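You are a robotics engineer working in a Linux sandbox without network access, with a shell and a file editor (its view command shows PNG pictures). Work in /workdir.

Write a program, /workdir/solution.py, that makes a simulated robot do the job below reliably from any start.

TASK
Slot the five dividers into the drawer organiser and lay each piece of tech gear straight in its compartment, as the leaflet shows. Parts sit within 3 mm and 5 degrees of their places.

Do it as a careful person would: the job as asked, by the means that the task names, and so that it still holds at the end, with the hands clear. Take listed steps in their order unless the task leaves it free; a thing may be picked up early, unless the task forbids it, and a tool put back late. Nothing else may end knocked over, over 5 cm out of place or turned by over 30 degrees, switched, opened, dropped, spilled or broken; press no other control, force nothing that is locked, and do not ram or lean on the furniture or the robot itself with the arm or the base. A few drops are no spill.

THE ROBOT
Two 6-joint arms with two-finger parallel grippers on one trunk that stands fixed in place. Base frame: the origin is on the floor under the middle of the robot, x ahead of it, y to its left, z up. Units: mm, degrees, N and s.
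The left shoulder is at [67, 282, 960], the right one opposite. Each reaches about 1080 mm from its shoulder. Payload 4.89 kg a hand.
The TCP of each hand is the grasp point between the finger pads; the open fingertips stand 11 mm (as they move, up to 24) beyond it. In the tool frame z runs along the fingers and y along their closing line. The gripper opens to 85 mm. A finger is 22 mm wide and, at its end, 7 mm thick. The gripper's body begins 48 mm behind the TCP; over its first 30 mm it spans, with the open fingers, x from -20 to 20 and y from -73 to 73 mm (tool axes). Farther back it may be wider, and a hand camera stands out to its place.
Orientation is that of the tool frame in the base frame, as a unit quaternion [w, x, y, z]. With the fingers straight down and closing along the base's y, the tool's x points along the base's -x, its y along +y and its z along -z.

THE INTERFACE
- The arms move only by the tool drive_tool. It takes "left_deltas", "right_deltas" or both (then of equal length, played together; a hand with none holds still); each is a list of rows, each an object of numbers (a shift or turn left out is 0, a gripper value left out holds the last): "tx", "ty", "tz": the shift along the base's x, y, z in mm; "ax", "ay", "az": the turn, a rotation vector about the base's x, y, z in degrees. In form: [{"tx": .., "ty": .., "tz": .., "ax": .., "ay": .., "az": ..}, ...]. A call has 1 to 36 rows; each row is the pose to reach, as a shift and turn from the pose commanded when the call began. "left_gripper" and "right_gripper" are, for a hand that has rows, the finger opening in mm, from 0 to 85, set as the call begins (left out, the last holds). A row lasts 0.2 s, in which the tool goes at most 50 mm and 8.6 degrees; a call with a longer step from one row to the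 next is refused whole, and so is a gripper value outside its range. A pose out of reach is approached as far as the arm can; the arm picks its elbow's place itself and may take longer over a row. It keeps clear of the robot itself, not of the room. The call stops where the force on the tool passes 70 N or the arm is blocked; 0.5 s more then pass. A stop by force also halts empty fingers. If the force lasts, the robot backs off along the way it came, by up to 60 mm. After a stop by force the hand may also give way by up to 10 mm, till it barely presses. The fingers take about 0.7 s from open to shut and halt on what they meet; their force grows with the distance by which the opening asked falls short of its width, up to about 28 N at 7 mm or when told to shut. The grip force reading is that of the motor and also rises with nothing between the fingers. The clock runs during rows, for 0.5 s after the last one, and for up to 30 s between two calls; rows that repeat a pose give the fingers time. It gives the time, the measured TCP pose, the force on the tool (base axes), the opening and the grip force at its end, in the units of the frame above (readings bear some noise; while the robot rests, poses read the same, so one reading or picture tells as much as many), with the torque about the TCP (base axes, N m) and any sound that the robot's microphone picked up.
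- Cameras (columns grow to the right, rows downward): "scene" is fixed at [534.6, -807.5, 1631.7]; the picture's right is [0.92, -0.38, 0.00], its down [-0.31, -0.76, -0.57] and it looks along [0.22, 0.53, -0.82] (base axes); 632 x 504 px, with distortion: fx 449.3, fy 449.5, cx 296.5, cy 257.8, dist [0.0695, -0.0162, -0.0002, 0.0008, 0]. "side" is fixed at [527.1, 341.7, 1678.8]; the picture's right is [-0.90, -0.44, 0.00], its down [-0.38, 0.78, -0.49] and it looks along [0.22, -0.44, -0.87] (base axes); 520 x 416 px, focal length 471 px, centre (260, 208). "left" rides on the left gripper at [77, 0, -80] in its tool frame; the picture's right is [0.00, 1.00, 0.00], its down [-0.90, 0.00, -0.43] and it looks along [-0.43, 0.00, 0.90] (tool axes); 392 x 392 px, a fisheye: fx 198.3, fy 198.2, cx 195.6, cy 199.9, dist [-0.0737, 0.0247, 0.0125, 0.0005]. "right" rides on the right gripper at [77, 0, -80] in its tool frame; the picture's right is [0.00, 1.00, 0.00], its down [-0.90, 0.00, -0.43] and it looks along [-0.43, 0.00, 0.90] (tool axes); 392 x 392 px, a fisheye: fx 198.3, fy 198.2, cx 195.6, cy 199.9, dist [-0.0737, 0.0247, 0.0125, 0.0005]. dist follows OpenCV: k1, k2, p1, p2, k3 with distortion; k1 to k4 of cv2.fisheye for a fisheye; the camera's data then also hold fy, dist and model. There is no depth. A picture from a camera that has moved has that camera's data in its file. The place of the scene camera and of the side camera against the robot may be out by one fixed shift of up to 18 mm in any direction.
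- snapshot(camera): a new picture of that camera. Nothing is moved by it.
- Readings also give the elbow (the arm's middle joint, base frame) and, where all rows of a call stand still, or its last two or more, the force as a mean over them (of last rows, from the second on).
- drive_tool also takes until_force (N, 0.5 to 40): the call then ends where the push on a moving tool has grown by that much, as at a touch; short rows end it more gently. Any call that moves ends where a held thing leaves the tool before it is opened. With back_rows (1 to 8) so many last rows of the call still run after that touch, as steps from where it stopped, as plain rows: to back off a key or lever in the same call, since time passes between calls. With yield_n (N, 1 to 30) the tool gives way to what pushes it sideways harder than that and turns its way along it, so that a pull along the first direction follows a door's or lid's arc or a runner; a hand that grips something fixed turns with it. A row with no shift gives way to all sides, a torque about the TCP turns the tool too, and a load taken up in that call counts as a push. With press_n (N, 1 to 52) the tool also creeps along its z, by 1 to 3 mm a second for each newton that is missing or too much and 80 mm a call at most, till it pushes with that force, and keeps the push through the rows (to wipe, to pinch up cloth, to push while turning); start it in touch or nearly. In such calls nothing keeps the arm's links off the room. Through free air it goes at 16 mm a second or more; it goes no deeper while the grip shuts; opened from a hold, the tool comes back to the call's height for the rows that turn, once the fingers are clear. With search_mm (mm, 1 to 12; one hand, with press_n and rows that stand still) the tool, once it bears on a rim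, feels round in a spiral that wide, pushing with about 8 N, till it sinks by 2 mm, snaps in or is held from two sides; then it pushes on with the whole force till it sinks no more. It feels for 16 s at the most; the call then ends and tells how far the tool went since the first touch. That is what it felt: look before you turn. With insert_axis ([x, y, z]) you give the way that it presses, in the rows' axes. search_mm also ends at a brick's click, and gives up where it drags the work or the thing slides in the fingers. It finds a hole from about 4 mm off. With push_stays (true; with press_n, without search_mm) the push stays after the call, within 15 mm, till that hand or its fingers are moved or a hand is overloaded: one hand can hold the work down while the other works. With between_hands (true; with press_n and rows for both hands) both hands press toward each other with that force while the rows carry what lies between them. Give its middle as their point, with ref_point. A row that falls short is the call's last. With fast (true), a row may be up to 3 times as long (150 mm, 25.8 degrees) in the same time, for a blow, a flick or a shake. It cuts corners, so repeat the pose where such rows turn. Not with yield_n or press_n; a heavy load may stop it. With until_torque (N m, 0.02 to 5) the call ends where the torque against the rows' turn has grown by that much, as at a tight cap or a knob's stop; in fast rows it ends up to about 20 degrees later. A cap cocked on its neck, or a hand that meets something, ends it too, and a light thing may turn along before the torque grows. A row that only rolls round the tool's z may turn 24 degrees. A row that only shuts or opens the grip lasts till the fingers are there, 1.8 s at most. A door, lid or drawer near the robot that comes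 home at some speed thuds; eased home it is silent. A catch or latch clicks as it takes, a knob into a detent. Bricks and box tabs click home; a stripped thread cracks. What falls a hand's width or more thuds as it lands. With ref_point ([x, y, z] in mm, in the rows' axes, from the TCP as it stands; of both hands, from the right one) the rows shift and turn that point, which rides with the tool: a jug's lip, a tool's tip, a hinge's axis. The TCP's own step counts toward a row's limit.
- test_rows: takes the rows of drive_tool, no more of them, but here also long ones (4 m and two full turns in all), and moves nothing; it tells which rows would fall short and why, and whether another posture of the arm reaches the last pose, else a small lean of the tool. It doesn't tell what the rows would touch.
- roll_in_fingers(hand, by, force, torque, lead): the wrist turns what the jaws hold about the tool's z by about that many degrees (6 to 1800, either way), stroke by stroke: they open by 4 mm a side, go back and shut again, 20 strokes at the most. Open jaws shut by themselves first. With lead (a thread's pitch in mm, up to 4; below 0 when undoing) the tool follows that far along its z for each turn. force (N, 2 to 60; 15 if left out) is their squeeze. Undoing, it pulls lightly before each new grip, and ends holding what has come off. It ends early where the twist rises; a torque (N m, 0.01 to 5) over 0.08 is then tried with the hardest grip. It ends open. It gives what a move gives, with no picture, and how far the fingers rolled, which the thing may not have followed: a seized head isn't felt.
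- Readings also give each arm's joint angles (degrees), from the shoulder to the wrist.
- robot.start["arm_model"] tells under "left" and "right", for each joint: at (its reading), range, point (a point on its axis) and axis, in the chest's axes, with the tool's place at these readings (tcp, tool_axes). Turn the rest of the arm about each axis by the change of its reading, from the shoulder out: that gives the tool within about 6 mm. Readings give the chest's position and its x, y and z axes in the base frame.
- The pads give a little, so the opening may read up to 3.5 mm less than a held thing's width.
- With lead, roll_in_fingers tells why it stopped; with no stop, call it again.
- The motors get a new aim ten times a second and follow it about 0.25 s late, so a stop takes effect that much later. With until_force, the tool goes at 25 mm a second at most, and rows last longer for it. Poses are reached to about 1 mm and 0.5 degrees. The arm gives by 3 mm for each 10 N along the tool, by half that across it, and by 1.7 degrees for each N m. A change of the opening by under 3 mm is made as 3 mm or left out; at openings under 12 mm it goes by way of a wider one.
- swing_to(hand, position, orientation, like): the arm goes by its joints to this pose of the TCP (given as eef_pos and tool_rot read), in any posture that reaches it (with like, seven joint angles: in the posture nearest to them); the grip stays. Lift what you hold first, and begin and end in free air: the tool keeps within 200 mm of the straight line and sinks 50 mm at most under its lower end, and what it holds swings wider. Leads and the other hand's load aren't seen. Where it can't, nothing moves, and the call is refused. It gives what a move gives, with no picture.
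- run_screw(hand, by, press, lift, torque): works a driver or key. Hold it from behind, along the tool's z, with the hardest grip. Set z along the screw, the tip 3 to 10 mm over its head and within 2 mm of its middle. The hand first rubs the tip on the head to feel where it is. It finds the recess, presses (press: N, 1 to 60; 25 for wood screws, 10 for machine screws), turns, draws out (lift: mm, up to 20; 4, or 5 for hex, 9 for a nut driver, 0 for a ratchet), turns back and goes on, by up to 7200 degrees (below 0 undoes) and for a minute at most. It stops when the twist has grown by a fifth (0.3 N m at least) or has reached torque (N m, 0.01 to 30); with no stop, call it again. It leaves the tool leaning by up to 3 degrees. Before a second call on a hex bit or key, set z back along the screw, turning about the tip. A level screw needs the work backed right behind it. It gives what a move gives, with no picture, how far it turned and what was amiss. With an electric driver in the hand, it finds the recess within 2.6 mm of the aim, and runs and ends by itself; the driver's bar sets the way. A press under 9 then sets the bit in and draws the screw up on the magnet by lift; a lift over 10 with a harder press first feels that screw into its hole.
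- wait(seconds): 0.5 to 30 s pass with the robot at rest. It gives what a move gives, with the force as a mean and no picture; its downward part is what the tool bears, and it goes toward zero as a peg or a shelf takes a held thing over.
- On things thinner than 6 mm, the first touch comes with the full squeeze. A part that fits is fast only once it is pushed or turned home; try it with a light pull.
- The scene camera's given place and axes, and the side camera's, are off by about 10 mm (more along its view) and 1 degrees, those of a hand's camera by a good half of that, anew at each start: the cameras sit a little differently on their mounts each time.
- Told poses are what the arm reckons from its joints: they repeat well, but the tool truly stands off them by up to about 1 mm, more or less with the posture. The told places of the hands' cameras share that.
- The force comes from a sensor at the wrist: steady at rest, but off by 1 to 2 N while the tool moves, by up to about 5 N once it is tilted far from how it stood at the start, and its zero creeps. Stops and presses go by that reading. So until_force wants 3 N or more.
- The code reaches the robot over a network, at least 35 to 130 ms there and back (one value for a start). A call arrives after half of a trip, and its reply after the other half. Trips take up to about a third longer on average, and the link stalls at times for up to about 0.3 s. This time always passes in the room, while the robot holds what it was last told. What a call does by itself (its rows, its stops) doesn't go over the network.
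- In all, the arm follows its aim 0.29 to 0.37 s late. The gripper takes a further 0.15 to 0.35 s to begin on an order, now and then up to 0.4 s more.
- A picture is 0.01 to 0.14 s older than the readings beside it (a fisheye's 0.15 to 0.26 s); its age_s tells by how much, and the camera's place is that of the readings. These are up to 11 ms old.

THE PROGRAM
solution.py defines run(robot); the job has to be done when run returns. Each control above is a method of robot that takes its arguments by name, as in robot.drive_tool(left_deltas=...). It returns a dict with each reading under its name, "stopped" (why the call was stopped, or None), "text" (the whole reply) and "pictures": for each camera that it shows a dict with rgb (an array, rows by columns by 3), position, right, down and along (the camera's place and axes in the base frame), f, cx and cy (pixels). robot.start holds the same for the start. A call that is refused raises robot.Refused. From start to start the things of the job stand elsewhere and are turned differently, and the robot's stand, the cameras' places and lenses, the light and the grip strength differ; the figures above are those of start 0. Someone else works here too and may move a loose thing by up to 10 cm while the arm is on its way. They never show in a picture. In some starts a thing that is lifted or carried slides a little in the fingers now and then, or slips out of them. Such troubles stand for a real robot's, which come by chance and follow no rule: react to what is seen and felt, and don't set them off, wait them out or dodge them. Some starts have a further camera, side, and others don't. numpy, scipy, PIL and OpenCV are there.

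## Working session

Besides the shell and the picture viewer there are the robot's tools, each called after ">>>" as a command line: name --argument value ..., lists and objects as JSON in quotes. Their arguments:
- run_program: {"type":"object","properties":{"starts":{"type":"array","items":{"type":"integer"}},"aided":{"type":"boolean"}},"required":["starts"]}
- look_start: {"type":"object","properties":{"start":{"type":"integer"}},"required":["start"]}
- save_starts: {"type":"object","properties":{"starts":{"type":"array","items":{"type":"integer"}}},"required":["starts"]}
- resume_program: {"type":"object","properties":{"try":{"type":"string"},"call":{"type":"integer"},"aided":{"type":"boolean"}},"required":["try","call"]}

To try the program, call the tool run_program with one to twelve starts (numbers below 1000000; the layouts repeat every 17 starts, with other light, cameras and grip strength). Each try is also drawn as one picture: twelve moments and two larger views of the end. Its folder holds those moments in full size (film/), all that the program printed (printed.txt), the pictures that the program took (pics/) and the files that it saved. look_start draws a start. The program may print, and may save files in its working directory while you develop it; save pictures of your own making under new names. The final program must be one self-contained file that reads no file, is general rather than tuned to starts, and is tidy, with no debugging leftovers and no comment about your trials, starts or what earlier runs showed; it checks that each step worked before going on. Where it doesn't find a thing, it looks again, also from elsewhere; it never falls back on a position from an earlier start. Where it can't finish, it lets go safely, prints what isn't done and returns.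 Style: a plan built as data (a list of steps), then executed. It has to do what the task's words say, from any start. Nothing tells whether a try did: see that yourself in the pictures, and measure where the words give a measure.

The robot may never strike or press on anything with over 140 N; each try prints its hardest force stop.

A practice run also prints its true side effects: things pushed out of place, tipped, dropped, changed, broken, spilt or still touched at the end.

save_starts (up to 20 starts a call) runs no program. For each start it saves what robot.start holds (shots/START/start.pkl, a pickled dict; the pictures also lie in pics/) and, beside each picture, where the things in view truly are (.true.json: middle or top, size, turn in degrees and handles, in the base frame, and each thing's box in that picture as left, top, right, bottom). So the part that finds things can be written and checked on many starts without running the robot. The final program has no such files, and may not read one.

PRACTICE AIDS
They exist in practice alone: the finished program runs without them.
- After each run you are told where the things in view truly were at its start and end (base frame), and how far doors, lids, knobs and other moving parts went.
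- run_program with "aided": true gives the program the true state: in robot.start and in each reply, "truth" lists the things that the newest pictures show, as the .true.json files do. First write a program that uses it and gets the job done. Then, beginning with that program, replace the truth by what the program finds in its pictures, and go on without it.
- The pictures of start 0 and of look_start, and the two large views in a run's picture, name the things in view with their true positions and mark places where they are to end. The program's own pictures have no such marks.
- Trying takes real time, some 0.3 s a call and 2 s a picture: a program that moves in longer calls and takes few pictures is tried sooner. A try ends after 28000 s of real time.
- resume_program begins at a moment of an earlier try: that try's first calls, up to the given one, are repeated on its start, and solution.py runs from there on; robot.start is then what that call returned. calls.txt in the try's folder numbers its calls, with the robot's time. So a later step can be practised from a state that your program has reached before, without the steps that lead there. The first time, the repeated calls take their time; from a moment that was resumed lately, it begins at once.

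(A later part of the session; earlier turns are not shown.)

```bash
cd /workdir && cat parts/e_hunting.py parts/f_grasps.py
```

```text
# ---------------------------------------------------------------- finding a thing in any attitude

def top_pattern(thing, view, pose):
    """The fine detail on the thing's top, and which parts of it the view shows."""
    xs, ys = (np.arange(8 - size / 2, size / 2 - 7.5) for size in thing.size[:2])
    points = pose(np.stack(np.meshgrid(xs, ys, thing.size[2]), -1)[:, :, 0])
    colours = lookup(view.rgb, view.pixels(points))
    facing = unit(view.camera.p - points) @ pose.R[:, 2]
    detail = cv2.GaussianBlur(colours, (0, 0), 1) - cv2.GaussianBlur(colours, (0, 0), 3.5)
    return detail, (view.shows(points) & (facing > 0.3))[:, :, None]


def face_strength(thing, views, pose):
    """From -1 to 1, how clearly the pattern remembered from the thing's top shows; 0 if that side is hidden."""
    if thing.face is None:
        return 0
    strengths = []
    for detail, shown in (top_pattern(thing, view, pose) for view in views):
        if shown.mean() > 0.6:
            powers = [np.mean(shown * a * b) for a, b in ((detail, thing.face), (detail,) * 2, (thing.face,) * 2)]
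            strengths.append(powers[0] / np.sqrt(powers[1] * powers[2] + 0.01))
    return np.tanh(4 * (max(strengths) - 0.33)) if strengths else 0


def attitudes():
    """Rotations in steps of some 15 degrees, but for those that a half turn of a box would repeat."""
    ups = [up for up in itertools.product(range(-3, 4), range(4), range(4)) if 3 in np.abs(up)]
    return [turn(z=yaw) @ Rotation.align_vectors([UP], [up])[0].as_matrix() for up in ups for yaw in range(0, 360, 15)]


def rummage(shape, size, tint, views, centre, reach):
    """The likeliest poses, in any attitude, of a shape of this size and tint within reach of the centre."""
    def index(points):
        return (points / 3).round().astype(np.int32) @ [len(xs) * len(zs), len(zs), 1]

    half = np.linalg.norm(size) / 2 + 6
    xs, zs = np.arange(-reach - half, reach + half, 3), np.arange(-6, 2 * half + 50, 3)
    grid = centre + np.stack(np.meshgrid(xs, xs, zs, indexing="ij"), -1).reshape(-1, 3)
    volumes, colour, seen = [], 0, 1e-6
    for view in views:
        pixels = view.pixels(grid)
        inside = view.inside(pixels)
        maps = view.edge_maps(shape, 3.5 * view.focal[0] / np.linalg.norm(view.camera.p - centre))
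        volumes.append(np.uint8([np.where(inside, 255 * lookup(layer, pixels), 60) for layer in maps[:8]]))
        colour, seen = colour + likeness(view.tints(pixels), tint) * inside, seen + inside
    colour = np.float32(colour / seen)
    steps = range(-reach, reach + 1, 6)
    places = centre + np.array(list(itertools.product(steps, steps, range(0, 49, 6))))
    starts, middle, found = index(places - grid[0]), size[2] / 2 * UP, []
    core = middle + np.array(list(itertools.product((-0.4, -0.2, 0, 0.2, 0.4), (-0.3, 0.3), (-0.25, 0.25)))) * size
    corners = block(*size).corners
    for axes in attitudes():
        pose = Frame(-axes @ middle + np.abs(axes[2]) @ size / 2 * UP, axes)
        fill = colour[index(pose(core))[:, None] + starts].mean(0)
        likely, marks = np.flatnonzero(fill >= 0.6 * fill.max()), []
        for view, volume in zip(views, volumes):
            points, _, normals, lengths = view.edges(shape, view.camera.inverse() @ pose.shifted(centre))
            if len(points):
                some = np.searchsorted(lengths.cumsum(), np.linspace(0, 0.999, 24) * lengths.sum())
                offsets = ways(normals[some]) % 8 * len(grid) + index(pose(points[some]))
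                marks.append(volume.ravel()[offsets[:, None] + starts[likely]])
        if marks:
            merits = np.vstack(marks).mean(0) / 255 + 0.5 * fill[likely] + 0.03 * (np.abs(axes[2]).max() > 0.999)
            found.append((merits.max(), pose.shifted(places[likely[merits.argmax()]])))
    poses = []
    for _, pose in sorted(found, key=lambda candidate: -candidate[0]):
        apart = [np.linalg.norm(pose(corners)[:, None] - other(corners), axis=-1).min(1).mean() for other in poses]
        if len(poses) < 16 and min(apart, default=99) > 8:
            poses.append(pose)
    return poses


def refit(shape, views, guess, middle, screens, spreads=(6, 6, 6, 10, 10, 10)):
    """The pose in any attitude near the guess that fits the views best, and the share of edges that it explains."""
    cameras, pivot = [view.camera.inverse() for view in views], guess(middle)
    x, share, length = align(shape, views, lambda x: [camera @ about(pivot, nudge(x)) @ guess for camera in cameras],
                             spreads, (5, 4, 3, 2, 1.5, 1.5), screens)
    return about(pivot, nudge(x)) @ guess, share * (length > 40)


def divider_guesses(divider, views, centre, reach):
    """Finds pieces of a divider and tries all of it at every shift along each."""
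    piece, half = Solid(block(72, 4, 28).corners), divider.size[0] / 2
    piece.keep(np.abs(piece.tangents[:, 0]) > 0.5)
    shifts, guesses = np.arange(30 - half, half - 30, 3)[:, None] * [1, 0, 0], []
    for guess in rummage(Shape([piece]), (72, 4, 28), divider.tint, views, centre, reach):
        pose = refit(Shape([piece]), views, guess, divider.middle, (), (0.1 + 6 * (1 - np.abs(guess.R[:, 0]))).tolist() + [8] * 3)[0]
        merits = 0
        for view in views:
            points, _, normals, _ = view.edges(Shape([divider.bulk]), view.camera.inverse() @ pose)
            column, row = np.clip(view.pixels(pose(points + shifts[:, None])).round().astype(int), 0, len(view.rgb) - 1).T
            merits = merits + view.edge_maps(divider.shape, 2)[ways(normals)[:, None], row, column].sum(0)
        guesses.append(pose @ Frame(shifts[np.argmax(merits)]))
    return guesses


def best_pose(thing, views, guesses, scene):
    """Of the poses near the guesses, turned over in every way, the one that the views bear out best, and how well."""
    def judge(guess, *spreads):
        screens = [(solid, frame) for solid, frame in scene.obstacles if clearance(guess(thing.skin[::9]), [(solid, frame)]) < 15]
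        pose, share = refit(thing.shape, views, guess, thing.middle, screens, *spreads)
        gap = clearance(pose(thing.skin), scene.obstacles + scene.grounds)
        signs = [face_strength(thing, views, pose @ flat(0, 0, yaw)) for yaw in (0, 180)]
        marks = 0.15 * max(signs) + (0.15 * mark_strength(thing, views, pose) if thing.mark else 0)
        merit = share + 0.4 * colour_fill(thing, views, pose) + marks - 0.04 * np.clip(abs(gap) - 2, 0, 8)
        LOG("      ", f"{merit:.2f} share {share:.2f} fill {colour_fill(thing, views, pose):.2f} marks {marks:.2f} gap {gap:.1f}", pose(thing.middle).round(), pose.R[2].round(2), round(pose.yaw), bool(spreads), level=2)
        return merit + 0.02 * pose.R[2, 2] + 0.06 * bool(spreads), pose

    def best(fits, count):
        return sorted(fits, key=lambda fit: -fit[0])[:count]

    flips = [about(thing.middle, Frame(R=axes)) for axes in CUBE_TURNS if np.abs(thing.size @ np.abs(axes) - thing.size).max() < 8]
    fits = best([judge(pose @ flip) for _, pose in best(map(judge, guesses), 3) for flip in flips], 4)
    fits += [judge(pose, (6, 6, 1e-4, 1e-4, 1e-4, 10)) for pose in [laid_flat(thing, pose, scene) for _, pose in fits] if pose]
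    merit, pose = best(fits, 1)[0]
    return pose, merit


def laid_flat(thing, pose, scene):
    """The pose that rests squarely on the table or on the organiser's floor, if this one nearly does."""
    lying = thing.lying(pose)[0]
    rest = pose @ lying
    ground = max(frame.p[2] + solid.corners[:, 2].max() for solid, frame in scene.grounds
                 if solid.depth(frame.inverse()(rest.p) * [1, 1, 0]) < 1)
    if rest.R[2, 2] > 0.93 and abs(rest.p[2] - ground) < 4:
        return flat(*pose(thing.middle)[:2], rest.yaw, ground) @ lying.inverse()
    return None


# ---------------------------------------------------------------- choosing how to move a thing

FINGER_ENDS = np.array([(x, y, tip_length(0)) for x in range(-11, 12) for y in (-7, 0, 7)])


@dataclass
class Scene:
    """Lists of (solid, frame): the hand must keep off the obstacles and grounds, and should off the fences."""
    obstacles: list
    grounds: list
    fences: list


@dataclass
class Grasp:
    """take and hold are the tool's pose in the thing's frame: as the fingers close, and once it is lifted."""
    cost: float
    take: Frame
    hold: Frame
    width: float
    arm: Arm = None
    opening: float = None


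@dataclass
class Move:
    """A thing is taken by the first grasp and set down at the goal by the last; two hands pass it at the meeting."""
    cost: float
    grasps: list
    goal: Frame
    meeting: Frame = None


def tool_on(grip, yaw, pitch, roll):
    """The tool's pose in a thing's frame with the pads on the grip and no fingertip below its height."""
    x, y, width, height = grip
    tip = tip_length(width)
    pads = Frame([x, y, 0], tool_axes(yaw, pitch, roll)) @ Frame([0, 0, 11 - tip])
    corners = pads([(a, b * (width / 2 + 5), tip) for a in (-11, 11) for b in (-1, 1)])
    return pads.shifted((height - corners[:, 2].min()) * UP)


def leaning(grips, pitches, rolls, frame=Frame()):
    """The grasps, plainest first, at a list of (cost, grip, yaw) with the tool leaning in every way."""
    return sorted((Grasp(cost + (pitch / 22) ** 2 + abs(pitch) / 40 + abs(roll) / 2.5,
                         frame @ tool_on(grip, yaw + flip, pitch, roll), frame @ tool_on(grip, yaw + flip, pitch, 0), grip[2])
                   for cost, grip, yaw in grips for flip in (0, 180) for pitch in pitches for roll in rolls),
                  key=lambda grasp: grasp.cost)


@lru_cache(maxsize=None)
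def upright_grasps(thing):
    """The grasps with which the thing can be set down the right way up."""
    x, y, width, height = thing.grip
    length, _, top = thing.size
    shifts = np.linspace(-1, 1, 9 if thing.crest else 3) if thing.play else [0]
    grips = [(abs(shift) * 1.5, (x + shift * thing.play, y, width, height), 0) for shift in shifts]
    if not thing.crest:
        grips.append((2.5, (x, y, width, (height + top - 9) / 2), 0))
    if length < 70:
        grips += [(4 * (length > width) + abs(shift) / 4, (0, y + shift, length, height), 90) for shift in (0, -4, 4)]
    return leaning(grips, (-45, -30, -20, -10, 0, 10, 20, 30, 45), (-16, -12, -8, -4, 0, 4, 8, 12, 16))


def lying_grasps(thing):
    """Grasps from above on the thing as it lies now."""
    def grip_at(axes, along, height):
        frame = lying @ Frame(R=axes)
        pad = [(along + x, 0, height + z) for x in (-9, 0, 9) for z in (1, 2, 8, 15)]
        spans = np.hstack([solid.span(frame([along, -1e4, height]), frame(pad)) for solid in thing.body])
        ys = (spans[:, spans[0] < spans[1]] - 1) * 1e4
        return (*axes[:2] @ [along, (ys.max() + ys.min()) / 2, 0], np.ptp(ys), height) if ys.size else None

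    lying, size = thing.lying(thing.pose)
    heights = (-5, 0.8) if size[2] < 10 else (max(4, size[2] - 45), max(size[2] - 26, size[2] / 2 - 2), size[2] - 5.5)
    grips = [(abs(shift) + rank ** 3, grip_at(turn(z=yaw), shift * min(span / 3, 72), height), yaw)
             for yaw, span in ((0, size[0]), (90, size[1])) for shift in (-1, -0.5, 0, 0.5, 1)
             for rank, height in enumerate(heights)]
    return leaning([way for way in grips if way[1] and way[1][2] < 70], range(-45, 46, 15), (-12, 0, 12), lying)


def crowding(gap):
    return max(0, 5 - gap) ** 2 / 6 if gap > 0.2 else np.inf


def taking(grasp, arm, thing, scene):
    """The grasp as this arm would make it on the thing where it lies, or None."""
    tool = thing.pose @ grasp.take
    if tool.R[2, 2] > -0.55 or not arm.reaches(tool, tool.shifted(35 * UP)) \
            or hand_clearance(tool, grasp.width, scene.grounds) < 0.2:
        return None
    obstacles = scene.obstacles + [(solid, thing.pose) for solid in thing.body]
    slant = 14 * abs(grasp.take.R[:, 1] @ grasp.hold.R[:, 2])
    cost, _, opening = min((crowding(hand_clearance(tool, opening, obstacles)), -opening, opening)
                           for opening in np.minimum(grasp.width + slant + np.array([3, 5, 7, 10, 14]), 85))
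    cost += max(0, -hand_clearance(tool, opening, scene.fences)) / 15 + arm.posture(tool)[2] / 600
    cost += 8 * max(0, tool.R[2, 2] - grasp.take.R[2, 2])
    cost += 3 * sum(np.linalg.norm(tool.p - other.p) < 6 and abs(tool.R[:, 1] @ other.R[:, 1]) > 0.99 for other in thing.failures)
    return replace(grasp, cost=grasp.cost + cost, arm=arm, opening=opening) if cost < np.inf else None


def leaving(grasp, arm, goal, scene):
    """The cost of setting a thing down at the goal with this grasp."""
    tool = goal @ grasp.hold
    if tool.R[2, 2] > -0.55 or not arm.reaches(tool, tool.shifted(45 * UP)) \
            or hand_clearance(tool, grasp.width, scene.grounds) < 0.2:
        return np.inf
    return arm.posture(tool)[2] / 600 + crowding(hand_clearance(tool, grasp.width, scene.obstacles) + 0.6) / 3


def best_carry(arm, thing, grasps, goals, scene, limit=np.inf):
    """The cheapest move of one arm to one of a list of (cost, goal), or None if none costs less than the limit."""
    best = None
    for grasp in grasps if goals else ():
        if grasp.cost + goals[0][0] >= limit:
            break
        grasp = taking(grasp, arm, thing, scene)
        for extra, goal in goals if grasp else ():
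            cost = grasp.cost + extra
            if cost < limit and (cost := cost + leaving(grasp, arm, goal, scene)) < limit:
                best, limit = Move(cost, [grasp], goal), cost
    return best


def meeting_place(thing, first, second, spot):
    """A pose over the spot in which two hands can hold the thing at once by these grasps, or None."""
    ahead, across = first.hold.R[:, 2] + second.hold.R[:, 2], (second.hold.R[:, 2] - first.hold.R[:, 2]) * first.arm.side
    if not -0.7 < first.hold.R[:, 2] @ second.hold.R[:, 2] < 0.3:
        return None
    for (still, opening), (moving, room) in itertools.permutations(((first.hold, first.width), (second.hold, second.width))):
        obstacles = [(solid, still) for solid in gripper_solids(round(opening))]
        if any(hand_clearance(moving @ Frame([0, 0, -back]), min(room + wider, 85), obstacles) < 5
               for back, wider in ((0, 0), (0, 20), (30, 20))):
            return None
    for lean in (0, 20, 40, -15):
        axes = turn(y=-lean) @ np.array([np.cross(unit(ahead), unit(across)), unit(across), -unit(ahead)])
        meeting = Frame(spot - axes @ (first.hold.p + second.hold.p) / 2, axes)
        meeting = meeting.shifted((spot[2] + 120 - meeting(thing.skin)[:, 2].min()) * UP)
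        if all(grasp.arm.reaches(meeting @ grasp.hold) for grasp in (first, second)):
            return meeting
    return None


def best_exchange(giver, taker, thing, grasps, goals, scene, spot, limit=np.inf):
    """The cheapest move in which one hand passes the thing to the other, or None if none costs less than the limit."""
    firsts = list(itertools.islice(filter(None, (taking(grasp, giver, thing, scene) for grasp in grasps)), 200))
    seconds = [(grasp.cost + extra + leaving(grasp, taker, goal, scene), replace(grasp, arm=taker, opening=min(grasp.width + 20, 85)), goal)
               for grasp in (upright_grasps(thing) if firsts else ()) if np.allclose(grasp.take.R, grasp.hold.R)
               for extra, goal in goals]
    seconds = {id(grasp.hold): (cost, grasp, goal) for cost, grasp, goal in sorted(seconds, key=lambda way: -way[0])}
    moves = [Move(first.cost + cost, [first, second], goal) for first in firsts for cost, second, goal in seconds.values()]
    for move in sorted(moves, key=lambda move: move.cost):
        if move.cost >= limit:
            break
        move.meeting = meeting_place(thing, *move.grasps, spot)
        if move.meeting:
            return move
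    return None


def rake_pose(arm, thing, way, scene):
    """Where shut, leaning fingers bear on the thing's far top edge so as to draw it along a level way, or None."""
    frame = flat(*thing.pose(thing.middle)[:2], np.degrees(np.arctan2(way[1], way[0])))
    skin = frame.inverse()(thing.pose(thing.skin))
    far, top = skin[np.abs(skin[:, 1]) < 12, 0].min(), skin[:, 2].max()
    own = [(solid, thing.pose) for solid in thing.body]
    for overhang, lean, flip in itertools.product((5, 3, 1, -1, -3), (26, 14), (1, -1)):
        tool = frame @ Frame([far - overhang, 0, top], turn(y=-lean) @ tool_axes(90 - 90 * flip))
        tool = tool @ Frame([-11 * flip, 0, -tip_length(0)])
        sinks = np.arange(0, 14, 0.5)
        sink = next((z for z in sinks if clearance(tool.shifted(-z * UP)(FINGER_ENDS), own) < 0), None)
        if sink and arm.reaches(tool, tool.shifted(30 * UP)) and hand_clearance(tool.shifted(-sink * UP), 0, scene.obstacles) > 0.6:
            return tool.shifted(-sink * UP)
    return None
```

```bash
cd /workdir && cat parts/g_job.py
```

```text
# ---------------------------------------------------------------- what is where

CRUISE = 56         # the hand and its load travel at least this high over the table

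# A view is (x, y, height, yaw) of the camera, in some frame on the table.
TRAY_VIEWS = [(0, 0, 320, -75), (-60, 0, 330, 0), (0, 0, 320, 75)]
CALIBRATION_VIEWS = [(20, 0, 250, -150), TRAY_VIEWS[0], (0, -110, 230, 0), (-20, 110, 230, 0), *TRAY_VIEWS[1:], (20, 0, 250, 150),
                     (-30, 130, 165, 80), (30, 130, 165, -100), (30, -130, 165, -100), (-30, -130, 165, 80)]
RACK_VIEWS = [(0, -40, 226, 150), (-50, 60, 226, 0), (-30, -120, 196, 0)]
SURVEY_VIEWS = [(0, 330, 290, 90), (160, 330, 290, 90), (60, 330, 290, 0)]
SECOND_SURVEY_VIEWS = [(-40, 280, 240, 0), (-20, 430, 240, 0), (130, 420, 240, 60), (190, 290, 240, 120)]
CHECK_VIEWS = [(0, 45, 175, -85), (0, -45, 175, 85)]
HUNT_VIEWS = [(-20, 90, 225, -90), (0, 0, 260, 0), (-90, 0, 225, 0), (-20, -90, 225, 90), (50, 0, 225, 120)]


class Table:
    """What is known of the things on the table, and the steps that find it out."""

    def __init__(self, robot):
        self.right, self.left = self.arms = Arm(robot, "right"), Arm(robot, "left")
        self.dividers, self.gear = dividers(), gear()
        self.tray = self.rack = self.leaflet = self.busy = None
        self.sightings = []

    def known(self, but=None):
        return [thing for thing in self.dividers + self.gear if thing.pose and thing is not but]

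    def in_tray(self, pose):
        return TRAY.solids[0].depth(self.tray.inverse()(pose.p) * [1, 1, 0]) < 0.1

    def scene(self, but):
        """All that is in the way of a hand that moves one thing. Nothing is known of the table beyond the gear."""
        fixed = ((TRAY_WALLS, self.tray), (RACK_PARTS, self.rack), ([LEAFLET_STAND], self.leaflet))
        edge = min([thing.pose.p[1] for thing in self.known()] + [self.tray.p[1] - 400])
        return Scene([(solid, frame) for solids, frame in fixed for solid in solids]
                     + [(thing.bulk, thing.pose) for thing in self.known(but)],
                     [(solid, self.tray) for solid in GROUNDS] + [(RACK_PARTS[1], self.rack)],
                     [(box((0, 2000), (-300, -60), (0, 130), 1000), flat(0, edge, 0, TABLE))])

    def discount(self, views, but):
        for view in views:
            view.discount([(Shape(TRAY_WALLS), self.tray), (Shape(RACK_PARTS), self.rack)]
                          + [(thing.shape, thing.pose) for thing in self.known(but)])

    # ---- getting about

    def use(self, arm):
        """Parks the other arm, so that this one has the table to itself."""
        if self.busy is not arm:
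            self.park(self.left if arm is self.right else self.right)
            self.busy = arm

    def park(self, arm):
        self.travel(arm, Frame([500, arm.side * 500, TABLE + 250], tool_axes(0)), 120)

    def travel(self, arm, goal, height=CRUISE, **options):
        """Rises, crosses the table, round the leaflet if need be, and comes down to the goal."""
        def raised(pose):
            return arm.within(pose.shifted(max(0, top - pose(outline)[:, 2].min()) * UP))

        top = max([TABLE + height] + [thing.pose(thing.skin)[:, 2].max() + 10 for thing in self.known()])
        outline, speed = arm.outline(), 1 if arm.load is None else 0.7
        route = [raised(arm.aim), raised(goal)]
        leaflet = [(LEAFLET_STAND, self.leaflet)] if self.leaflet else []
        if any(clearance(pose(outline), leaflet) < 12 for pose in arm.line(*route)[:-1]):
            lane = self.leaflet.p[0] - 200
            route[1:1] = [pose.shifted([min(0, lane - pose.p[0]), 0, 0]) for pose in route]
        crossing = [raised(pose) for start, end in zip(route, route[1:]) for pose in arm.line(start, end, 0.99 * speed)]
        arm.go(route[0], route[0], *crossing, route[-1], goal, **options)

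    def views(self, arm, origin, places):
        """The pictures from a list of views, or from as near to them as the arm gets."""
        self.use(arm)
        views = []
        for x, y, height, yaw in places:
            spot, yaw = origin([x, y, 0]), origin.yaw + yaw
            heading = arm.posture(arm.viewpoint(spot, height, yaw))[0]
            pose = arm.viewpoint(spot, height, heading + np.clip(wrap(yaw - heading), -160, 160))
            self.travel(arm, pose, opening=85 if arm.load is None else None)
            views.append(arm.look(self.tray))
        return views

    # ---- finding the organiser and the rack

    def find_tray(self, arm):
        """Roughly where the organiser stands."""
        origin = Frame(self.tray.p if self.tray else (730, -160, TABLE))
        for x, y in ((-50, 0), (-50, -100), (-50, 100), (-110, 0)):
            view, = self.views(arm, origin, [(x, y, 320, 0)])
            guess = search(TRAY, [view], origin @ flat(x + 50, y), (104, 168), 8, range(-24, 25, 3), range(-27, 28, 9))
            camera = view.camera.inverse()
            if align(TRAY, [view], lambda x: [camera @ guess @ nudge(x)], (9, 9, 9, 2, 2, 2), (6, 4, 3, 2))[1] > 0.65:
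                return guess.at_height(origin.p[2])
        raise Trouble("the organiser wasn't found")

    def feel_floor(self, arm, tray):
        """The organiser's frame, at the height at which the shut fingers feel its floor."""
        over = Frame(tray([-50, 110 * arm.side, 90]), tool_axes(0))
        arm.go(arm.within(over.shifted(70 * UP)), over, over.shifted(-35 * UP), opening=0)
        for _ in range(3):
            felt = arm.feel(over.shifted(-78 * UP), 4)
            level = arm.pose.p[2] - tip_length(0) - FLOOR
            if felt and abs(level - TABLE) < 4:
                arm.go(over, rest=0)
                return tray.at_height(level)
        raise Trouble("the organiser's floor wasn't felt")

    def take_bearings(self, arm):
        """Calibrates the hand's camera on the organiser's rim, and makes both arms agree on where that stands."""
        for _ in range(3):
            TAG("calibrate")
            guess = self.feel_floor(arm, self.find_tray(arm))
            heading = arm.posture(Frame(guess.p, DOWN))[0]
            views = self.views(arm, guess, [(x, y + 30 * arm.side, z, heading + yaw) for x, y, z, yaw in CALIBRATION_VIEWS])
            mount, tray, share = calibrate(TRAY, views, guess)
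            LOG(arm.name, mount.p.round(2), rotvec(mount.R).round(2), tray.p.round(2), round(tray.yaw, 2), share)
            if share > 0.8:
                arm.mount, self.tray = mount, self.tray or tray
                if offset(tray, self.tray)[0] < 5:
                    return arm.correct(self.tray @ tray.inverse())
                self.follow_tray(self.right)
        raise Trouble(f"the {arm.name} camera couldn't be calibrated")

    def follow_tray(self, arm):
        """Finds the organiser anew."""
        TAG("tray")
        guess = self.find_tray(arm)
        views = self.views(arm, guess, TRAY_VIEWS)
        tray, share = settle(TRAY, views, search(TRAY, views, guess, 30, 3, range(-4, 5)), (4, 3, 2, 1.5, 1.5))
        LOG("  TRAY", (self.tray.inverse() @ tray).p.round(1), round((self.tray.inverse() @ tray).yaw, 2), round(share, 2))
        if share < 0.6:
            raise Setback("the organiser wasn't seen clearly")
        self.shift_tray(tray)

    def shift_tray(self, tray):
        """Takes the organiser, with all that is in it, to stand here."""
        for thing in self.known():
            if self.in_tray(thing.pose):
                thing.pose = tray @ self.tray.inverse() @ thing.pose
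        self.tray = tray

    def tray_in(self, views):
        """Where the views show the organiser, or None if that isn't where it was."""
        tray, share = settle(TRAY, views, self.tray, (4, 3, 2, 1.5))
        LOG("  tray", (self.tray.inverse() @ tray).p.round(1), round((self.tray.inverse() @ tray).yaw, 2), round(share, 2))
        shift, angle = offset(tray, self.tray)
        return tray if share > 0.6 and shift + 2 * angle < (2 if views[1:] else 2.5) else None

    def find_rack(self):
        """Finds the rack with the dividers that still stand in it, and gives the views."""
        TAG("rack")
        racked = [divider for divider in self.dividers if divider.slot]
        shape, views, guess = rack_shape(racked), [], self.rack or self.tray @ flat(160, 0, -90, FLOOR)
        for aside, enough in ((0, 0.78), (-80, 0.72), (80, 0.62)):
            views += self.views(self.right, guess @ flat(aside, -abs(aside) / 2, 90), RACK_VIEWS)
            rack = search(shape, views, guess, (130, abs(aside) + 52), 4, range(-12, 13, 2))
            rack, share = settle(shape, views, rack, (4, 3, 2, 1.5))
            LOG("rack", (guess.inverse() @ rack).p.round(1), round((guess.inverse() @ rack).yaw, 2), round(share, 2))
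            if share > enough:
                self.rack = rack
                for divider in racked:
                    divider.pose = rack @ divider.slot
                return views
        for divider in racked if self.rack else ():
            divider.slot, divider.last, divider.pose = None, self.rack(divider.slot.p), None
        raise Setback("the rack wasn't found")

    def find_leaflet(self):
        """Finds the rack, and the leaflet that stands behind it."""
        views = self.find_rack()
        screens = [(divider.bulk, divider.pose) for divider in self.dividers]
        guess = search(LEAFLET, views, flat(990, self.tray.p[1], 0, self.tray.p[2]), (40, 150), 5, (-3, 0, 3), screens=screens)
        self.leaflet, share = settle(LEAFLET, views, guess, (6, 4, 3, 2), screens)
        LOG("leaflet", self.leaflet.p.round(1), round(self.leaflet.yaw, 2), share)

    # ---- finding the loose things

    def survey(self, arm, places):
        """Looks on the arm's side of the organiser for the gear, unless all is found."""
        if not all(thing.pose for thing in self.gear):
            TAG("survey")
            views = self.views(arm, self.tray, [(x, y * arm.side, z, yaw * arm.side) for x, y, z, yaw in places])
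            self.sightings += candidates(self.gear, views, self.tray([110, arm.side * 370, 0]), (270, 210))
            poses = assign(self.sightings)
            for thing in self.gear:
                thing.pose, thing.last = poses.get(thing), self.tray.p
            LOG("survey", [thing.name for thing in self.gear if not thing.pose], [ERR(thing, thing.pose, 3) for thing in poses])

    def sight(self, thing, grasp):
        """Looks straight down on a piece of gear that stands on the table."""
        TAG("top " + thing.name)
        arm, before = grasp.arm, thing.pose
        yaw, heading = split((before @ grasp.take).R)[0], arm.posture(before @ grasp.take)[0]
        if np.linalg.norm((arm.viewpoint(before.p, 170, yaw) @ CAMERA_IN_TOOL).p[:2] - before.p[:2]) > 15:
            yaw = heading + np.copysign(140, wrap(yaw - heading))
        view, = self.views(arm, Frame(before.p), [(0, 0, 170, yaw)])
        pose, belief = pinpoint(thing, [view], before, 12, range(-9, 10, 3))
        LOG("  sight", (before.inverse() @ pose).p.round(1), round((before.inverse() @ pose).yaw, 1), round(belief, 2), round(colour_fill(thing, [view], pose), 2), "truth", ERR(thing, pose))
        NOTE(pose=(pose.p, pose.R))
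        if belief < 0.45:
            raise Setback("it isn't where it was")
        thing.pose = pose
        if thing.face is None:
            thing.face = np.multiply(*top_pattern(thing, view, pose))

    def miss(self, thing):
        """How far the thing lies from its place, as a share of what the task allows."""
        if not thing.pose or not thing.upright or abs(thing.pose.p[2] - self.tray.p[2] - FLOOR) > 1:
            return np.inf
        shift, angle = offset(thing.pose, self.tray @ thing.place, thing.period)
        return max(shift / 3, angle / 5)

    def inspect(self, thing, arm):
        """Measures a thing in the organiser against the rim in the same pictures, from more sides if it seems off."""
        for places in (CHECK_VIEWS, CHECK_VIEWS + HUNT_VIEWS):
            TAG("check " + thing.name)
            views = self.views(arm, thing.pose, places)
            tray = self.tray_in(views)
            if tray:
                self.shift_tray(halfway(self.tray, tray))
            else:
                self.follow_tray(arm)
            seen = tray @ self.tray.inverse() if tray else Frame()
            pose, belief = settle(thing.crest, views, seen @ thing.pose) if thing.crest else \
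                pinpoint(thing, views, seen @ thing.pose, 6, (-4, 0, 4), self.scene(thing).obstacles)
            pose = seen.inverse() @ pose
            NOTE(pose=(thing.pose.p, thing.pose.R))
            LOG("  check", len(views), (self.tray @ thing.place).inverse()(pose.p)[:2].round(1), round(wrap(pose.yaw - (self.tray @ thing.place).yaw, thing.period), 1), round(belief, 2), "truth", MISS(thing))
            if belief > 0.45:
                thing.pose = pose
                if tray and self.miss(thing) < 0.5:
                    return
        if belief <= 0.45:
            raise Setback("it doesn't lie as it was put")

    def hunt(self, thing):
        """Finds a thing in whatever attitude it lies, looking first where it was last."""
        spots = [self.tray([x, y, 0]) for x in (-30, 170) for y in range(-450, 451, 180)]
        found = []
        for spot in [np.r_[thing.last[:2], self.tray.p[2]], *sorted(spots, key=lambda spot: np.linalg.norm(spot - thing.last))]:
            arm = min(self.arms, key=lambda arm: np.linalg.norm(arm.base - spot))
            TAG("lost " + thing.name)
            views = self.views(arm, Frame([min(spot[0], self.leaflet.p[0] - 90), *spot[1:]]), HUNT_VIEWS)
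            NOTE(at=(spot, np.eye(3)), world=[(t.name, t.pose.p, t.pose.R) for t in self.known()], rack=(self.rack.p, self.rack.R), leaflet=(self.leaflet.p, self.leaflet.R))
            if np.linalg.norm(spot - self.tray.p) < 260 and not self.tray_in(views):
                self.follow_tray(arm)
            self.discount(views, thing)
            guesses = divider_guesses(thing, views, spot, 108) if thing.crest else \
                rummage(thing.shape, thing.size, thing.tint, views, spot, 108)
            found.append(best_pose(thing, views, guesses, self.scene(thing)))
            LOG("  hunt", spot.round(), "->", self.tray.inverse()(found[-1][0](thing.middle)).round(1), found[-1][0].R[2].round(2), round(found[-1][0].yaw), "merit", round(found[-1][1], 2), "truth", ERR(thing, found[-1][0]))
            pose, merit = max(found, key=lambda fit: fit[1])
            if merit > 0.92 - 0.018 * len(found):
                thing.pose = pose
                return
        raise Trouble("it wasn't found")
```

```bash
cd /workdir && cat parts/h_job.py; cat off.py rs.py exp7.py L.sh
```

```text
# ---------------------------------------------------------------- the job

ATTEMPTS = 12


class Job(Table):
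    """The steps that move things."""
    held = None     # the grasp by which the busy arm holds its load

    # ---- choosing the next move

    def free_spots(self, scene):
        """The roomiest spot on the table on each side of the organiser."""
        def merit(spot):
            return min(np.linalg.norm(edges - spot.p[:2], axis=1).min(), 110) - np.linalg.norm(spot.p - self.tray.p) / 20

        edges = np.vstack([frame(solid.points)[:, :2] for solid, frame in scene.obstacles])
        return [max((flat(x, self.tray.p[1] + side * y, 0, self.tray.p[2]) for x in range(680, 861, 15) for y in range(240, 391, 15)), key=merit)
                for side in (-1, 1)]

    def rests(self, thing, scene, turns):
        """The poses on the free spots, turned in these ways, in which the thing lies firmly and has room."""
        poses = [spot @ Frame(np.abs(axes[2]) @ thing.size / 2 * UP - axes @ thing.middle, axes)
                 for spot in self.free_spots(scene) for axes in turns if np.abs(axes[2]) @ thing.size < 45]
        return [pose for pose in poses if clearance(pose(thing.skin), scene.obstacles) > 8]

    def anywhere(self, thing, scene):
        """(cost, pose) for every way to lay the thing down on the table; a divider lies flat there."""
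        turns = [axes for axes in CUBE_TURNS if not thing.crest or axes[2, 1]]
        return sorted(((2 - 2 * pose.R[2, 2], pose) for pose in self.rests(thing, scene, turns)), key=lambda goal: goal[0])

    def choose(self, thing):
        """The best move towards the thing's place: straight there, by way of the table or the other hand; None to rake it."""
        def cheapest(moves):
            return min(filter(None, moves), key=lambda move: move.cost, default=None)

        def carry(thing, grasps, goals):
            return cheapest(best_carry(arm, thing, grasps, goals, scene) for arm in self.arms)

        scene, upright = self.scene(thing), upright_grasps(thing)
        home = [(0, self.tray @ thing.place @ flat(0, 0, yaw)) for yaw in range(0, 360, thing.period)]
        move, goals = carry(thing, upright, home), home
        if not thing.crest and self.miss(thing) < 8:
            return move if move and move.cost < 4 else None
        if not thing.crest and (not move or move.cost > 4):
            rests = self.rests(thing, scene, [turn(z=yaw) for yaw in range(0, 360, 90)])
            onwards = [(carry(replace(thing, pose=pose), upright, home), pose) for pose in rests]
            goals = sorted(((onward.cost + 2.5, pose) for onward, pose in onwards if onward), key=lambda goal: goal[0])
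            move = cheapest([move, carry(thing, upright, goals)])
        if move and (thing.upright or move.cost < 12):
            return move
        lying, spot = lying_grasps(thing), self.tray([0, 290, 0])
        exchanges = [best_exchange(giver, taker, thing, lying, goals, scene, spot) for giver, taker in (self.arms, self.arms[::-1])]
        return cheapest(exchanges) or move or carry(thing, lying, self.anywhere(thing, scene))

    # ---- handling one thing

    def grip(self, thing, grasp, tool):
        """Goes in along the fingers and closes them on the thing."""
        arm = grasp.arm
        thing.slot = None
        met = arm.feel(tool, 5) and arm.feel(tool, 11) and np.linalg.norm(arm.pose.p - tool.p) > 2
        if not met:
            arm.set_fingers(max(0, grasp.width - (4.5 if thing.soft else 10)))
        LOG("  closed", met, (arm.pose.p - tool.p).round(1), arm.opening, round(grasp.width, 1), arm.reply[arm.name + "_finger_force"])
        if met or not max(2, grasp.width - 4) < arm.opening < grasp.width + 3.5:
            thing.failures += (tool,)
            arm.withdraw(grasp.opening)
            raise Setback("the fingers met something" if met else "the fingers didn't close on it")
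        arm.load, self.held = grasp.hold.inverse()(thing.bulk.points), grasp

    def pick(self, thing, grasp, wary):
        """Lifts the thing; if wary, only after a last look has shown it still in its place."""
        arm, tool = grasp.arm, thing.pose @ grasp.take
        self.use(arm)
        self.travel(arm, arm.within(tool @ Frame([0, 0, 45 / tool.R[2, 2]])), opening=grasp.opening, rest=4)
        if wary:
            TAG("hover " + thing.name)
            pose, share = settle(thing.crest or thing.shape, [arm.look(self.tray)], thing.pose, (5, 4, 3, 2))
            LOG("  hover", (thing.pose.inverse() @ pose).p.round(1), round(offset(pose, thing.pose)[1], 1), round(share, 2))
            NOTE(pose=(thing.pose.p, thing.pose.R))
            if share < 0.45 or offset(pose, thing.pose)[0] > 5:
                raise Moved("it seems to have been moved")
        self.grip(thing, grasp, tool)
        way = max(thing.pose.R[:, 2], -thing.pose.R[:, 2], key=UP.dot)
        thing.pose = thing.last = None
        arm.go(arm.within(tool.shifted(30 * (way if thing.crest and way[2] > 0.95 else UP))), speed=0.3, rest=0)

    def hand_over(self, thing, move):
        first, second = move.grasps
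        giver, taker, tool = first.arm, second.arm, move.meeting @ second.hold
        self.travel(giver, move.meeting @ first.hold, 100)
        try:
            self.travel(taker, tool @ Frame([0, 0, -160]), 120, opening=second.opening)
            taker.go(tool @ Frame([0, 0, -45]))
            self.grip(thing, second, tool)
        except Setback:
            taker.withdraw(second.opening, 110)
            self.park(taker)
            raise
        giver.withdraw(first.width + 20, 140)
        self.use(taker)

    def bring_over(self, thing, place):
        """Carries the thing over a place in the organiser, following that if it has moved. Gives the goal and the view."""
        arm = self.busy
        for last in (False, True):
            if leaving(self.held, arm, self.tray @ place, self.scene(thing)) == np.inf:
                raise Setback("the organiser has been moved out of reach")
            self.travel(arm, (self.tray @ place @ self.held.hold).shifted(42 * UP), rest=4)
            TAG("over " + thing.name)
            view = arm.look(self.tray)
            NOTE(hold=(self.held.hold.p, self.held.hold.R))
            LOG("  over", ERR(thing, arm.pose @ self.held.hold.inverse()), (arm.pose.p - (self.tray @ place @ self.held.hold).p).round(1), rotvec(arm.pose.R @ (self.tray @ place @ self.held.hold).R.T).round(2))
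            if last or self.tray_in([view]):
                return self.tray @ place, view
            self.follow_tray(arm)

    def lower(self, goal, force):
        """Feels the way down with the thing in the hand, and gives the height over the goal at which it bears."""
        arm, tool = self.busy, goal @ self.held.hold
        for _ in range(2):
            arm.feel(tool.shifted(-5 * UP), force)
            LOG("  down", (arm.pose.p - tool.p).round(1), arm.opening)
            if arm.pose.p[2] < tool.p[2] + 2.5:
                break
        return arm.pose.p[2] - tool.p[2]

    def release(self, thing, goal):
        """Lets go, opening no wider than there is room for, or the fingers would jam and lift the organiser."""
        arm, width = self.busy, self.busy.opening + 0.2
        room = hand_clearance(goal @ self.held.hold, width, self.scene(thing).obstacles)
        LOG("  release", width, round(room, 1))
        arm.withdraw(width + np.clip(2 * room - 1, 1.2, 4.5))
        thing.pose, thing.last = goal if goal.R[2, 2] > 0.99 else None, goal.p

    def set_down(self, thing, goal):
        """Lowers the thing in the hand onto the goal till it bears, and lets go."""
        if self.in_tray(goal):
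            goal, _ = self.bring_over(thing, self.tray.inverse() @ goal)
        else:
            self.travel(self.busy, (goal @ self.held.hold).shifted(42 * UP))
        if self.lower(goal, 4) > 14 and self.in_tray(goal):
            raise Setback("it doesn't go all the way down")
        self.release(thing, goal)

    def slot_in(self, divider, goal):
        """Slots the divider in one end after the other, shaking it a little so that each finds its gap."""
        def trace(steps, **options):
            """Each step: shift along, shift aside, height of the first end, height of the second."""
            self.busy.go(*[goal @ Frame([end * along, aside, (first + second) / 2],
                                        turn(y=end * np.degrees((second - first) / divider.size[0]))) @ self.held.hold
                           for along, aside, first, second in steps], rest=0, **options)

        place = self.tray.inverse() @ goal
        for end, play in ((1, 1.5), (-1, 2.2), (1, 3)):
            goal, view = self.bring_over(divider, place)
            shifts = [np.clip(settle(shape, [view], pose, (5, 4, 3, 2, 1.5), spreads=(3, 3, 0.001))[0].p - pose.p, -3, 3)
                      for shape, pose in ((TRAY, self.tray), (divider.crest, view.tool @ self.held.hold.inverse()))]
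            LOG("  shifts", (np.array(shifts) @ goal.R)[:, :2].round(1).tolist())
            goal = goal.shifted(shifts[0] - shifts[1])
            shake = [(play * swing, 27.5 - k * 0.9) for k, swing in enumerate((1, -1, 0.8, -0.6, 0.3, 0))]
            trace([(-play - 0.5, 0, 36, 40), (-play - 0.5, 0, 27.5, 38), (play, 0, 27.5, 37)]
                  + [(play, aside, height, 36) for aside, height in shake] + [(play, 0, 23, 28)]
                  + [(play / 2, aside, 23, height) for aside, height in shake], speed=0.035)
            if self.lower(goal, 6) < 11:
                self.release(divider, self.tray @ place)
                return self.follow_tray(self.busy)
            # A caught end has turned the divider in the fingers. Dabbing each end on the rim levels it.
            trace([(0, 0, 50, 50)] + [(along, 0, height, height) for along in (5, -5) for height in (50, 28.5, 50)], speed=0.1)
        raise Setback("it doesn't go all the way down")

    def rake(self, thing):
        """Draws a thing that the fingers can't get round square against a side, or else to the middle of its room."""
        def run(way):
            steps = np.arange(0.5, 60, 0.5)
            return next((step for step in steps if clearance(skin + step * way, scene.obstacles) < min(gap, 0) - 0.3), 60)

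        scene, skin, (lying, size) = self.scene(thing), thing.pose(thing.bulk.points), thing.lying(thing.pose)
        yaw, gap = (thing.pose @ lying).yaw, clearance(skin, scene.obstacles)
        skew = wrap(yaw - self.tray.yaw, 90) * self.in_tray(thing.pose)
        along, across, _ = turn(z=yaw - skew).T
        shifts = sorted((way * (run(way) - run(-way)) / 2 for way in (across, along)), key=np.linalg.norm, reverse=True)
        if abs(skew) > 3:
            swing = size[0] / 2 * np.sin(np.radians(abs(skew)))
            shifts[:0] = [way * (run(way) + swing) for way in sorted((across, -across), key=run)]
        for shift, arm in itertools.product(shifts, self.arms):
            tool = np.linalg.norm(shift) > 1.2 and rake_pose(arm, thing, shift, scene)
            if tool:
                LOG("  rake", arm.name, shift.round(1), tool.p.round(1))
                self.use(arm)
                self.travel(arm, tool.shifted(10 * UP), opening=0, rest=4)
                arm.feel(tool.shifted(-4 * UP), 3)
                arm.go(arm.aim.shifted(-1.2 * UP), rest=0)
                arm.go(arm.aim.shifted(shift), speed=0.05)
                arm.withdraw(0)
                thing.pose, thing.last = None, thing.pose.p
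                return
        raise Trouble("no way to take it was found")

    def advance(self, thing, wary):
        """Makes one move that brings the thing nearer to its place."""
        if thing.slot:
            self.find_rack()
        move = self.choose(thing)
        standing = move and thing.upright and not self.in_tray(thing.pose)
        if standing and not thing.crest:
            self.sight(thing, move.grasps[0])
            move = self.choose(thing)
        if not move:
            return self.rake(thing)
        LOG(thing.name, [(g.arm.name, float(round(g.opening, 1)), np.round(np.hstack(split((pose @ g.take).R))).tolist(), g.take.p.round(1).tolist()) for g, pose in zip(move.grasps, (thing.pose, move.goal))], "cost", round(move.cost, 1), "to", self.tray.inverse()(move.goal.p).round(), move.goal.R[2].round(1))
        self.pick(thing, move.grasps[0], wary and standing)
        if move.meeting:
            self.hand_over(thing, move)
        inside = self.in_tray(move.goal)
        (self.slot_in if inside and thing.crest else self.set_down)(thing, move.goal)
        if inside:
            self.inspect(thing, self.busy)

    def recover(self, thing):
        """After a setback: lays on the table what is still held, lifts the hand and forgets how the thing lies."""
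        arm, scene = self.busy, self.scene(thing)
        if arm.load is not None:
            with suppress(Setback):
                costs = [(cost + leaving(self.held, arm, goal, scene), goal) for cost, goal in self.anywhere(thing, scene)]
                cost, goal = min(costs, key=lambda way: way[0], default=(np.inf, None))
                if cost < np.inf:
                    return self.set_down(thing, goal)
            self.let_go(arm)
        if thing.pose:
            thing.pose, thing.last = None, thing.pose(thing.middle)
        elif thing.last is None:
            thing.last = arm.pose.p
        arm.go(arm.within(arm.aim.at_height(max(arm.aim.p[2], TABLE + 140))))

    def let_go(self, arm):
        """Lowers what the hand holds till it bears on something, and lets go."""
        with suppress(Setback):
            if arm.load is not None:
                any(arm.feel(arm.aim.at_height(TABLE), 4) for _ in range(3))
                arm.withdraw(arm.opening + 4)

    def put_in(self, thing, check=False):
        """Moves the thing till it is seen to lie in its place; with check, it is first looked at afresh."""
        wary, enough = True, 0.9 if check or thing.crest else 0.75
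        for attempt in range(ATTEMPTS):
            try:
                if not thing.pose and not thing.slot:
                    self.hunt(thing)
                elif check and attempt == 0 and self.in_tray(thing.pose):
                    self.inspect(thing, self.right)
                miss = self.miss(thing)
                if miss < enough:
                    if thing.crest:
                        thing.pose = self.tray @ thing.place
                    return
                enough = min(enough + 0.1 * (miss < 2), 0.95)
                self.advance(thing, wary)
                wary = True
            except Setback as setback:
                print(f"{thing.name}: {setback}")
                LOG("  SETBACK", setback)
                wary = not isinstance(setback, Moved)
                self.recover(thing)
        raise Trouble("too many attempts have failed")

    def stand_back(self):
        for arm in self.arms:
            self.let_go(arm)
            with suppress(Setback):
                self.park(arm)


def plan(job):
    """The steps, each as (what it does, whether the later ones need it, method, arguments)."""
    return [
        ("calibrate the right hand", True, job.take_bearings, job.right),
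        ("find the dividers", True, job.find_leaflet),
        ("find the gear on the right", True, job.survey, job.right, SURVEY_VIEWS),
        ("calibrate the left hand", True, job.take_bearings, job.left),
        ("find the gear on the left", True, job.survey, job.left, SURVEY_VIEWS),
        *[("look again for missing gear", False, job.survey, arm, SECOND_SURVEY_VIEWS) for arm in job.arms[::-1]],
        *[(f"slot in {thing.name}", True, job.put_in, thing) for thing in job.dividers],
        *[(f"lay in the {thing.name}", False, job.put_in, thing) for thing in job.gear],
        *[(f"check the {thing.name}", False, job.put_in, thing, True) for thing in job.gear],
    ]


def run(robot):
    job = Job(robot)
    for what, needed, step, *arguments in plan(job):
        try:
            step(*arguments)
        except (Trouble, robot.Refused) as trouble:
            print(f"Couldn't {what}: {trouble}")
            LOG("  GAVE UP", what, trouble)
            if needed:
                break
            job.stand_back()
    job.stand_back()
    undone = [thing.name for thing in job.dividers + job.gear if job.miss(thing) > 1]
    print("Not in place: " + ", ".join(undone) if undone else "All is in place.")
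"""offline helpers"""
from core import *
import core
core.LOG=lambda *a,**k: None
import pickle,json,glob,time
from mont import mont
class FakeArm:
    def __init__(s,name='right'): s.name=name; s.mount=Frame(); s.pose=Frame(); s.opening=85; s.bias=Frame(); s.tray=None
def view_file(f,arm=None,opening=85):
    arm=arm or FakeArm()
    d=json.load(open(f[:-4]+'.json')); d['rgb']=cv2.imread(f)[:,:,::-1].copy()
    v=View(d,arm,arm.tray); v.tool=v.told@CAMERA_IN_TOOL.inverse(); v.opening=opening
    return v
def view_shot(s,arm):
    arm.pose=Frame(s['p'],s['R']); arm.opening=s['w']; arm.bias=Frame(*s.get('bias',())); v=View(s['pic'],arm,arm.tray); v.arm=arm; return v
def draw(v,things,scale=3,crop=None,screens=()):
    im=cv2.resize(np.clip(v.rgb,0,255).astype(np.uint8)[:,:,::-1],None,fx=scale,fy=scale,interpolation=cv2.INTER_CUBIC)
    for k,(sh,fr) in enumerate(things):
        _,px,_,_=v.edges(sh,v.camera.inverse()@fr,screens)
        for p in px: cv2.circle(im,tuple(((p+.5)*scale*16-8).astype(int).tolist()),12,[(0,0,255),(0,255,0),(255,0,0),(0,255,255),(255,0,255)][k%5],-1,cv2.LINE_AA,4)
    if crop is not None:
        c=(v.pixels(np.array(crop[0],float))*scale).astype(int); r=int(crop[1]*scale)
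        im=cv2.copyMakeBorder(im,1500,1500,1500,1500,cv2.BORDER_CONSTANT)[c[1]+1500-r:c[1]+1500+r,c[0]+1500-r:c[0]+1500+r]
    return im
def load(run):
    S=pickle.load(open(f'runs/{run}/shots.pkl','rb')); arms={}
    for s in S:
        a=arms.setdefault(s['hand'],FakeArm(s['hand'])); a.mount=Frame(*s['mount']); a.tray=Frame(*s['tray'])
        s['view']=view_shot(s,a)
    return S
def bgr(v): return np.clip(v.rgb,0,255).astype(np.uint8)[:,:,::-1]
def ortho(v,fr,half=(60,40),res=4,z=0):
    """rectified picture, local x to the right, local y up"""
    xs=np.arange(-half[0],half[0],1/res); ys=np.arange(half[1],-half[1],-1/res)
    X,Y=np.meshgrid(xs,ys); P=fr(np.stack([X,Y,np.full_like(X,z)],-1))
    return np.clip(lookup(v.rgb,v.pixels(P),cv2.INTER_CUBIC),0,255).astype(np.uint8)[:,:,::-1].copy()
RUNS=['008_start1','008_start3','009_start0','009_start7','009_start8','009_start11','009_start14']
def tpose(s,key):
    t=[t for t in s['truth'] if key in t['name']][0]
    return flat(*t['centre'][:2],t['yaw'],s['tray'][0][2]),t['size']
def grid(im,half,res):
    for x in range(-int(half[0])//10*10,int(half[0]),10):
        for y in range(-int(half[1])//10*10,int(half[1]),10):
            cv2.circle(im,(int((x+half[0])*res),int((half[1]-y)*res)),2 if x==0 and y==0 else 1,(0,255,255),-1)
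    return im
KEY={'green carton':'green','white carton':'white','mouse':'mouse','battery case':'orange','phone clamp':'clamp','card safe':'yellow','action camera':'camera','power bank':'purple','tripod':'tripod','microphone':'shotgun'}
class Shot(dict):
    def __missing__(s,k):
        if k!='view': raise KeyError(k)
        a=FakeArm(s['hand']); a.mount=Frame(*s['mount']); a.tray=Frame(*s['tray']) if s['tray'] else None
        s['view']=view_shot(s,a); return s['view']
def load2(run):
    return [Shot(s,run=run) for s in pickle.load(open(f'runs/{run}/shots.pkl','rb'))]
def truth_of(s,th,near=None):
    key=KEY.get(th.name) or th.name[:-2]; c=[t for t in s['truth'] or [] if key in t['name']]
    if not c: return None
    return min(c,key=lambda t:np.linalg.norm(t['centre']-(s['p'] if near is None else near)))
def true_frame(t,th,z=None):
    return flat(*t['centre'][:2],t['yaw'],t['foot_top_z'][0] if z is None else z)@flat(3*(th.name=='tripod'),0)
def groups(S,kind,name):
    """runs of consecutive shots with that tag"""
    out=[]; last=-9
    for k,s in enumerate(S):
        if s['tag']==f'{kind} {name}':
            if k!=last+1: out.append([])
            out[-1].append(s); s['k']=k; last=k
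    return out
"""dev: rebuild a Job on resume from a run's shots + truth"""
import devrun, core, pickle, numpy as np
from core import *
from off import KEY
core.LOG=devrun.LOG
def restore(robot,run,call,start):
    st=pickle.load(open(f'/workdir/shots/{start%17}/start.pkl','rb'))
    robot.start=dict(robot.start); robot.start.setdefault('arm_model',st['arm_model']); robot.start.setdefault('chest position',st['chest position'])
    S=[s for s in pickle.load(open(f'/workdir/runs/{run}/shots.pkl','rb')) if s['call']<=call]
    J=Job(robot); J.tray=Frame(*S[-1]['tray'])
    for a in J.arms:
        s=[s for s in S if s['hand']==a.name][-1]; a.mount=Frame(*s['mount']); a.correct(Frame(*s['bias']))
    J.rack=J.tray@flat(160,0,-90,FLOOR); J.leaflet=flat(1003,J.tray.p[1],0,J.tray.p[2])
    for d in J.dividers: d.slot=None; d.pose=J.tray@d.place
    for th in J.gear:
        if th.name in KEY:
            t=[t for s in S for t in s['truth'] or [] if KEY[th.name] in t['name']][-1]
            th.pose=flat(*t['centre'][:2],t['yaw'],J.tray.p[2])@flat(3*(th.name=='tripod'),0)
            if J.in_tray(th.pose): th.pose=th.pose.shifted(4*UP)
    A=pickle.load(open(f'/workdir/runs/{run}/shots.pkl','rb'))
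    for th in J.gear:
        if th.name not in KEY: th.pose=Frame(*[s for s in A if s['tag']=='top '+th.name and 'pose' in s][0]['pose'])
        if th.name not in KEY and any(s['tag']=='check '+th.name for s in S): th.pose=J.tray@th.place
        th.last=J.tray.p
    return J
def truth(robot,arm,*keys):
    T=robot.snapshot(camera=arm.name)['truth']
    return [(t['name'].split()[-1],np.array(t['centre']).astype(int).tolist(),int(t['yaw']),t.get('tilt')) for k in keys for t in T if k in t['name']]
from rs import *
LOG=devrun.LOG
def push(J,th,local,aside=0):
    shift=th.pose.R@np.array([*local,0.]); scene=J.scene(th)
    for arm in J.arms:
        tool=rake_pose(arm,th,shift,scene)
        if tool: break
    else: return LOG('NO RAKE',th.name,local)
    tool=tool.shifted(th.pose.R[:,0]*aside)
    J.use(arm); J.travel(arm,tool.shifted(10*UP),opening=0,rest=4)
    arm.feel(tool.shifted(-4*UP),3)
    arm.go(arm.aim.shifted(-1.2*UP),rest=0); arm.go(arm.aim.shifted(shift),speed=0.05); arm.withdraw(0)
    th.pose,th.last=None,th.pose.p
def main(robot):
    J=restore(robot,'021_start13',709,13); J.busy=J.right; G={t.name:t for t in J.gear}
    for a in J.arms: a.go(a.aim.at_height(max(a.aim.p[2],900)))
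    G['tripod'].pose=flat(667,-429,179,J.tray.p[2])@flat(3,0); G['microphone'].pose=flat(886,-372,-2,J.tray.p[2]); G['power bank'].pose=flat(713,88,161,J.tray.p[2])
    G['action camera'].pose=None; G['action camera'].last=np.array([680,-40,760.])
    J.put_in(G['action camera'])
    for name,d,aside in (('battery case',(0,6),12),('mouse',(0,6),0),('card safe',(6,0),0),('white carton',(0,7),22)):
        try: push(J,G[name],d,aside); J.put_in(G[name])
        except Trouble as e: LOG('TROUBLE',e)
    J.stand_back()
def run(robot): devrun.run(robot,main)
#!/bin/sh
# usage: L.sh run from to
cut -c1-${W:-170} runs/$1/log.txt | awk -F'[][]' -v a=${2:-0} -v b=${3:-99999} '$2>=a && $2<=b' | sed 's/  */ /g; s/\[ /[/g; s/ \]/]/g; s/\.0,/,/g' | grep -v -E "${X:-^$}"
```

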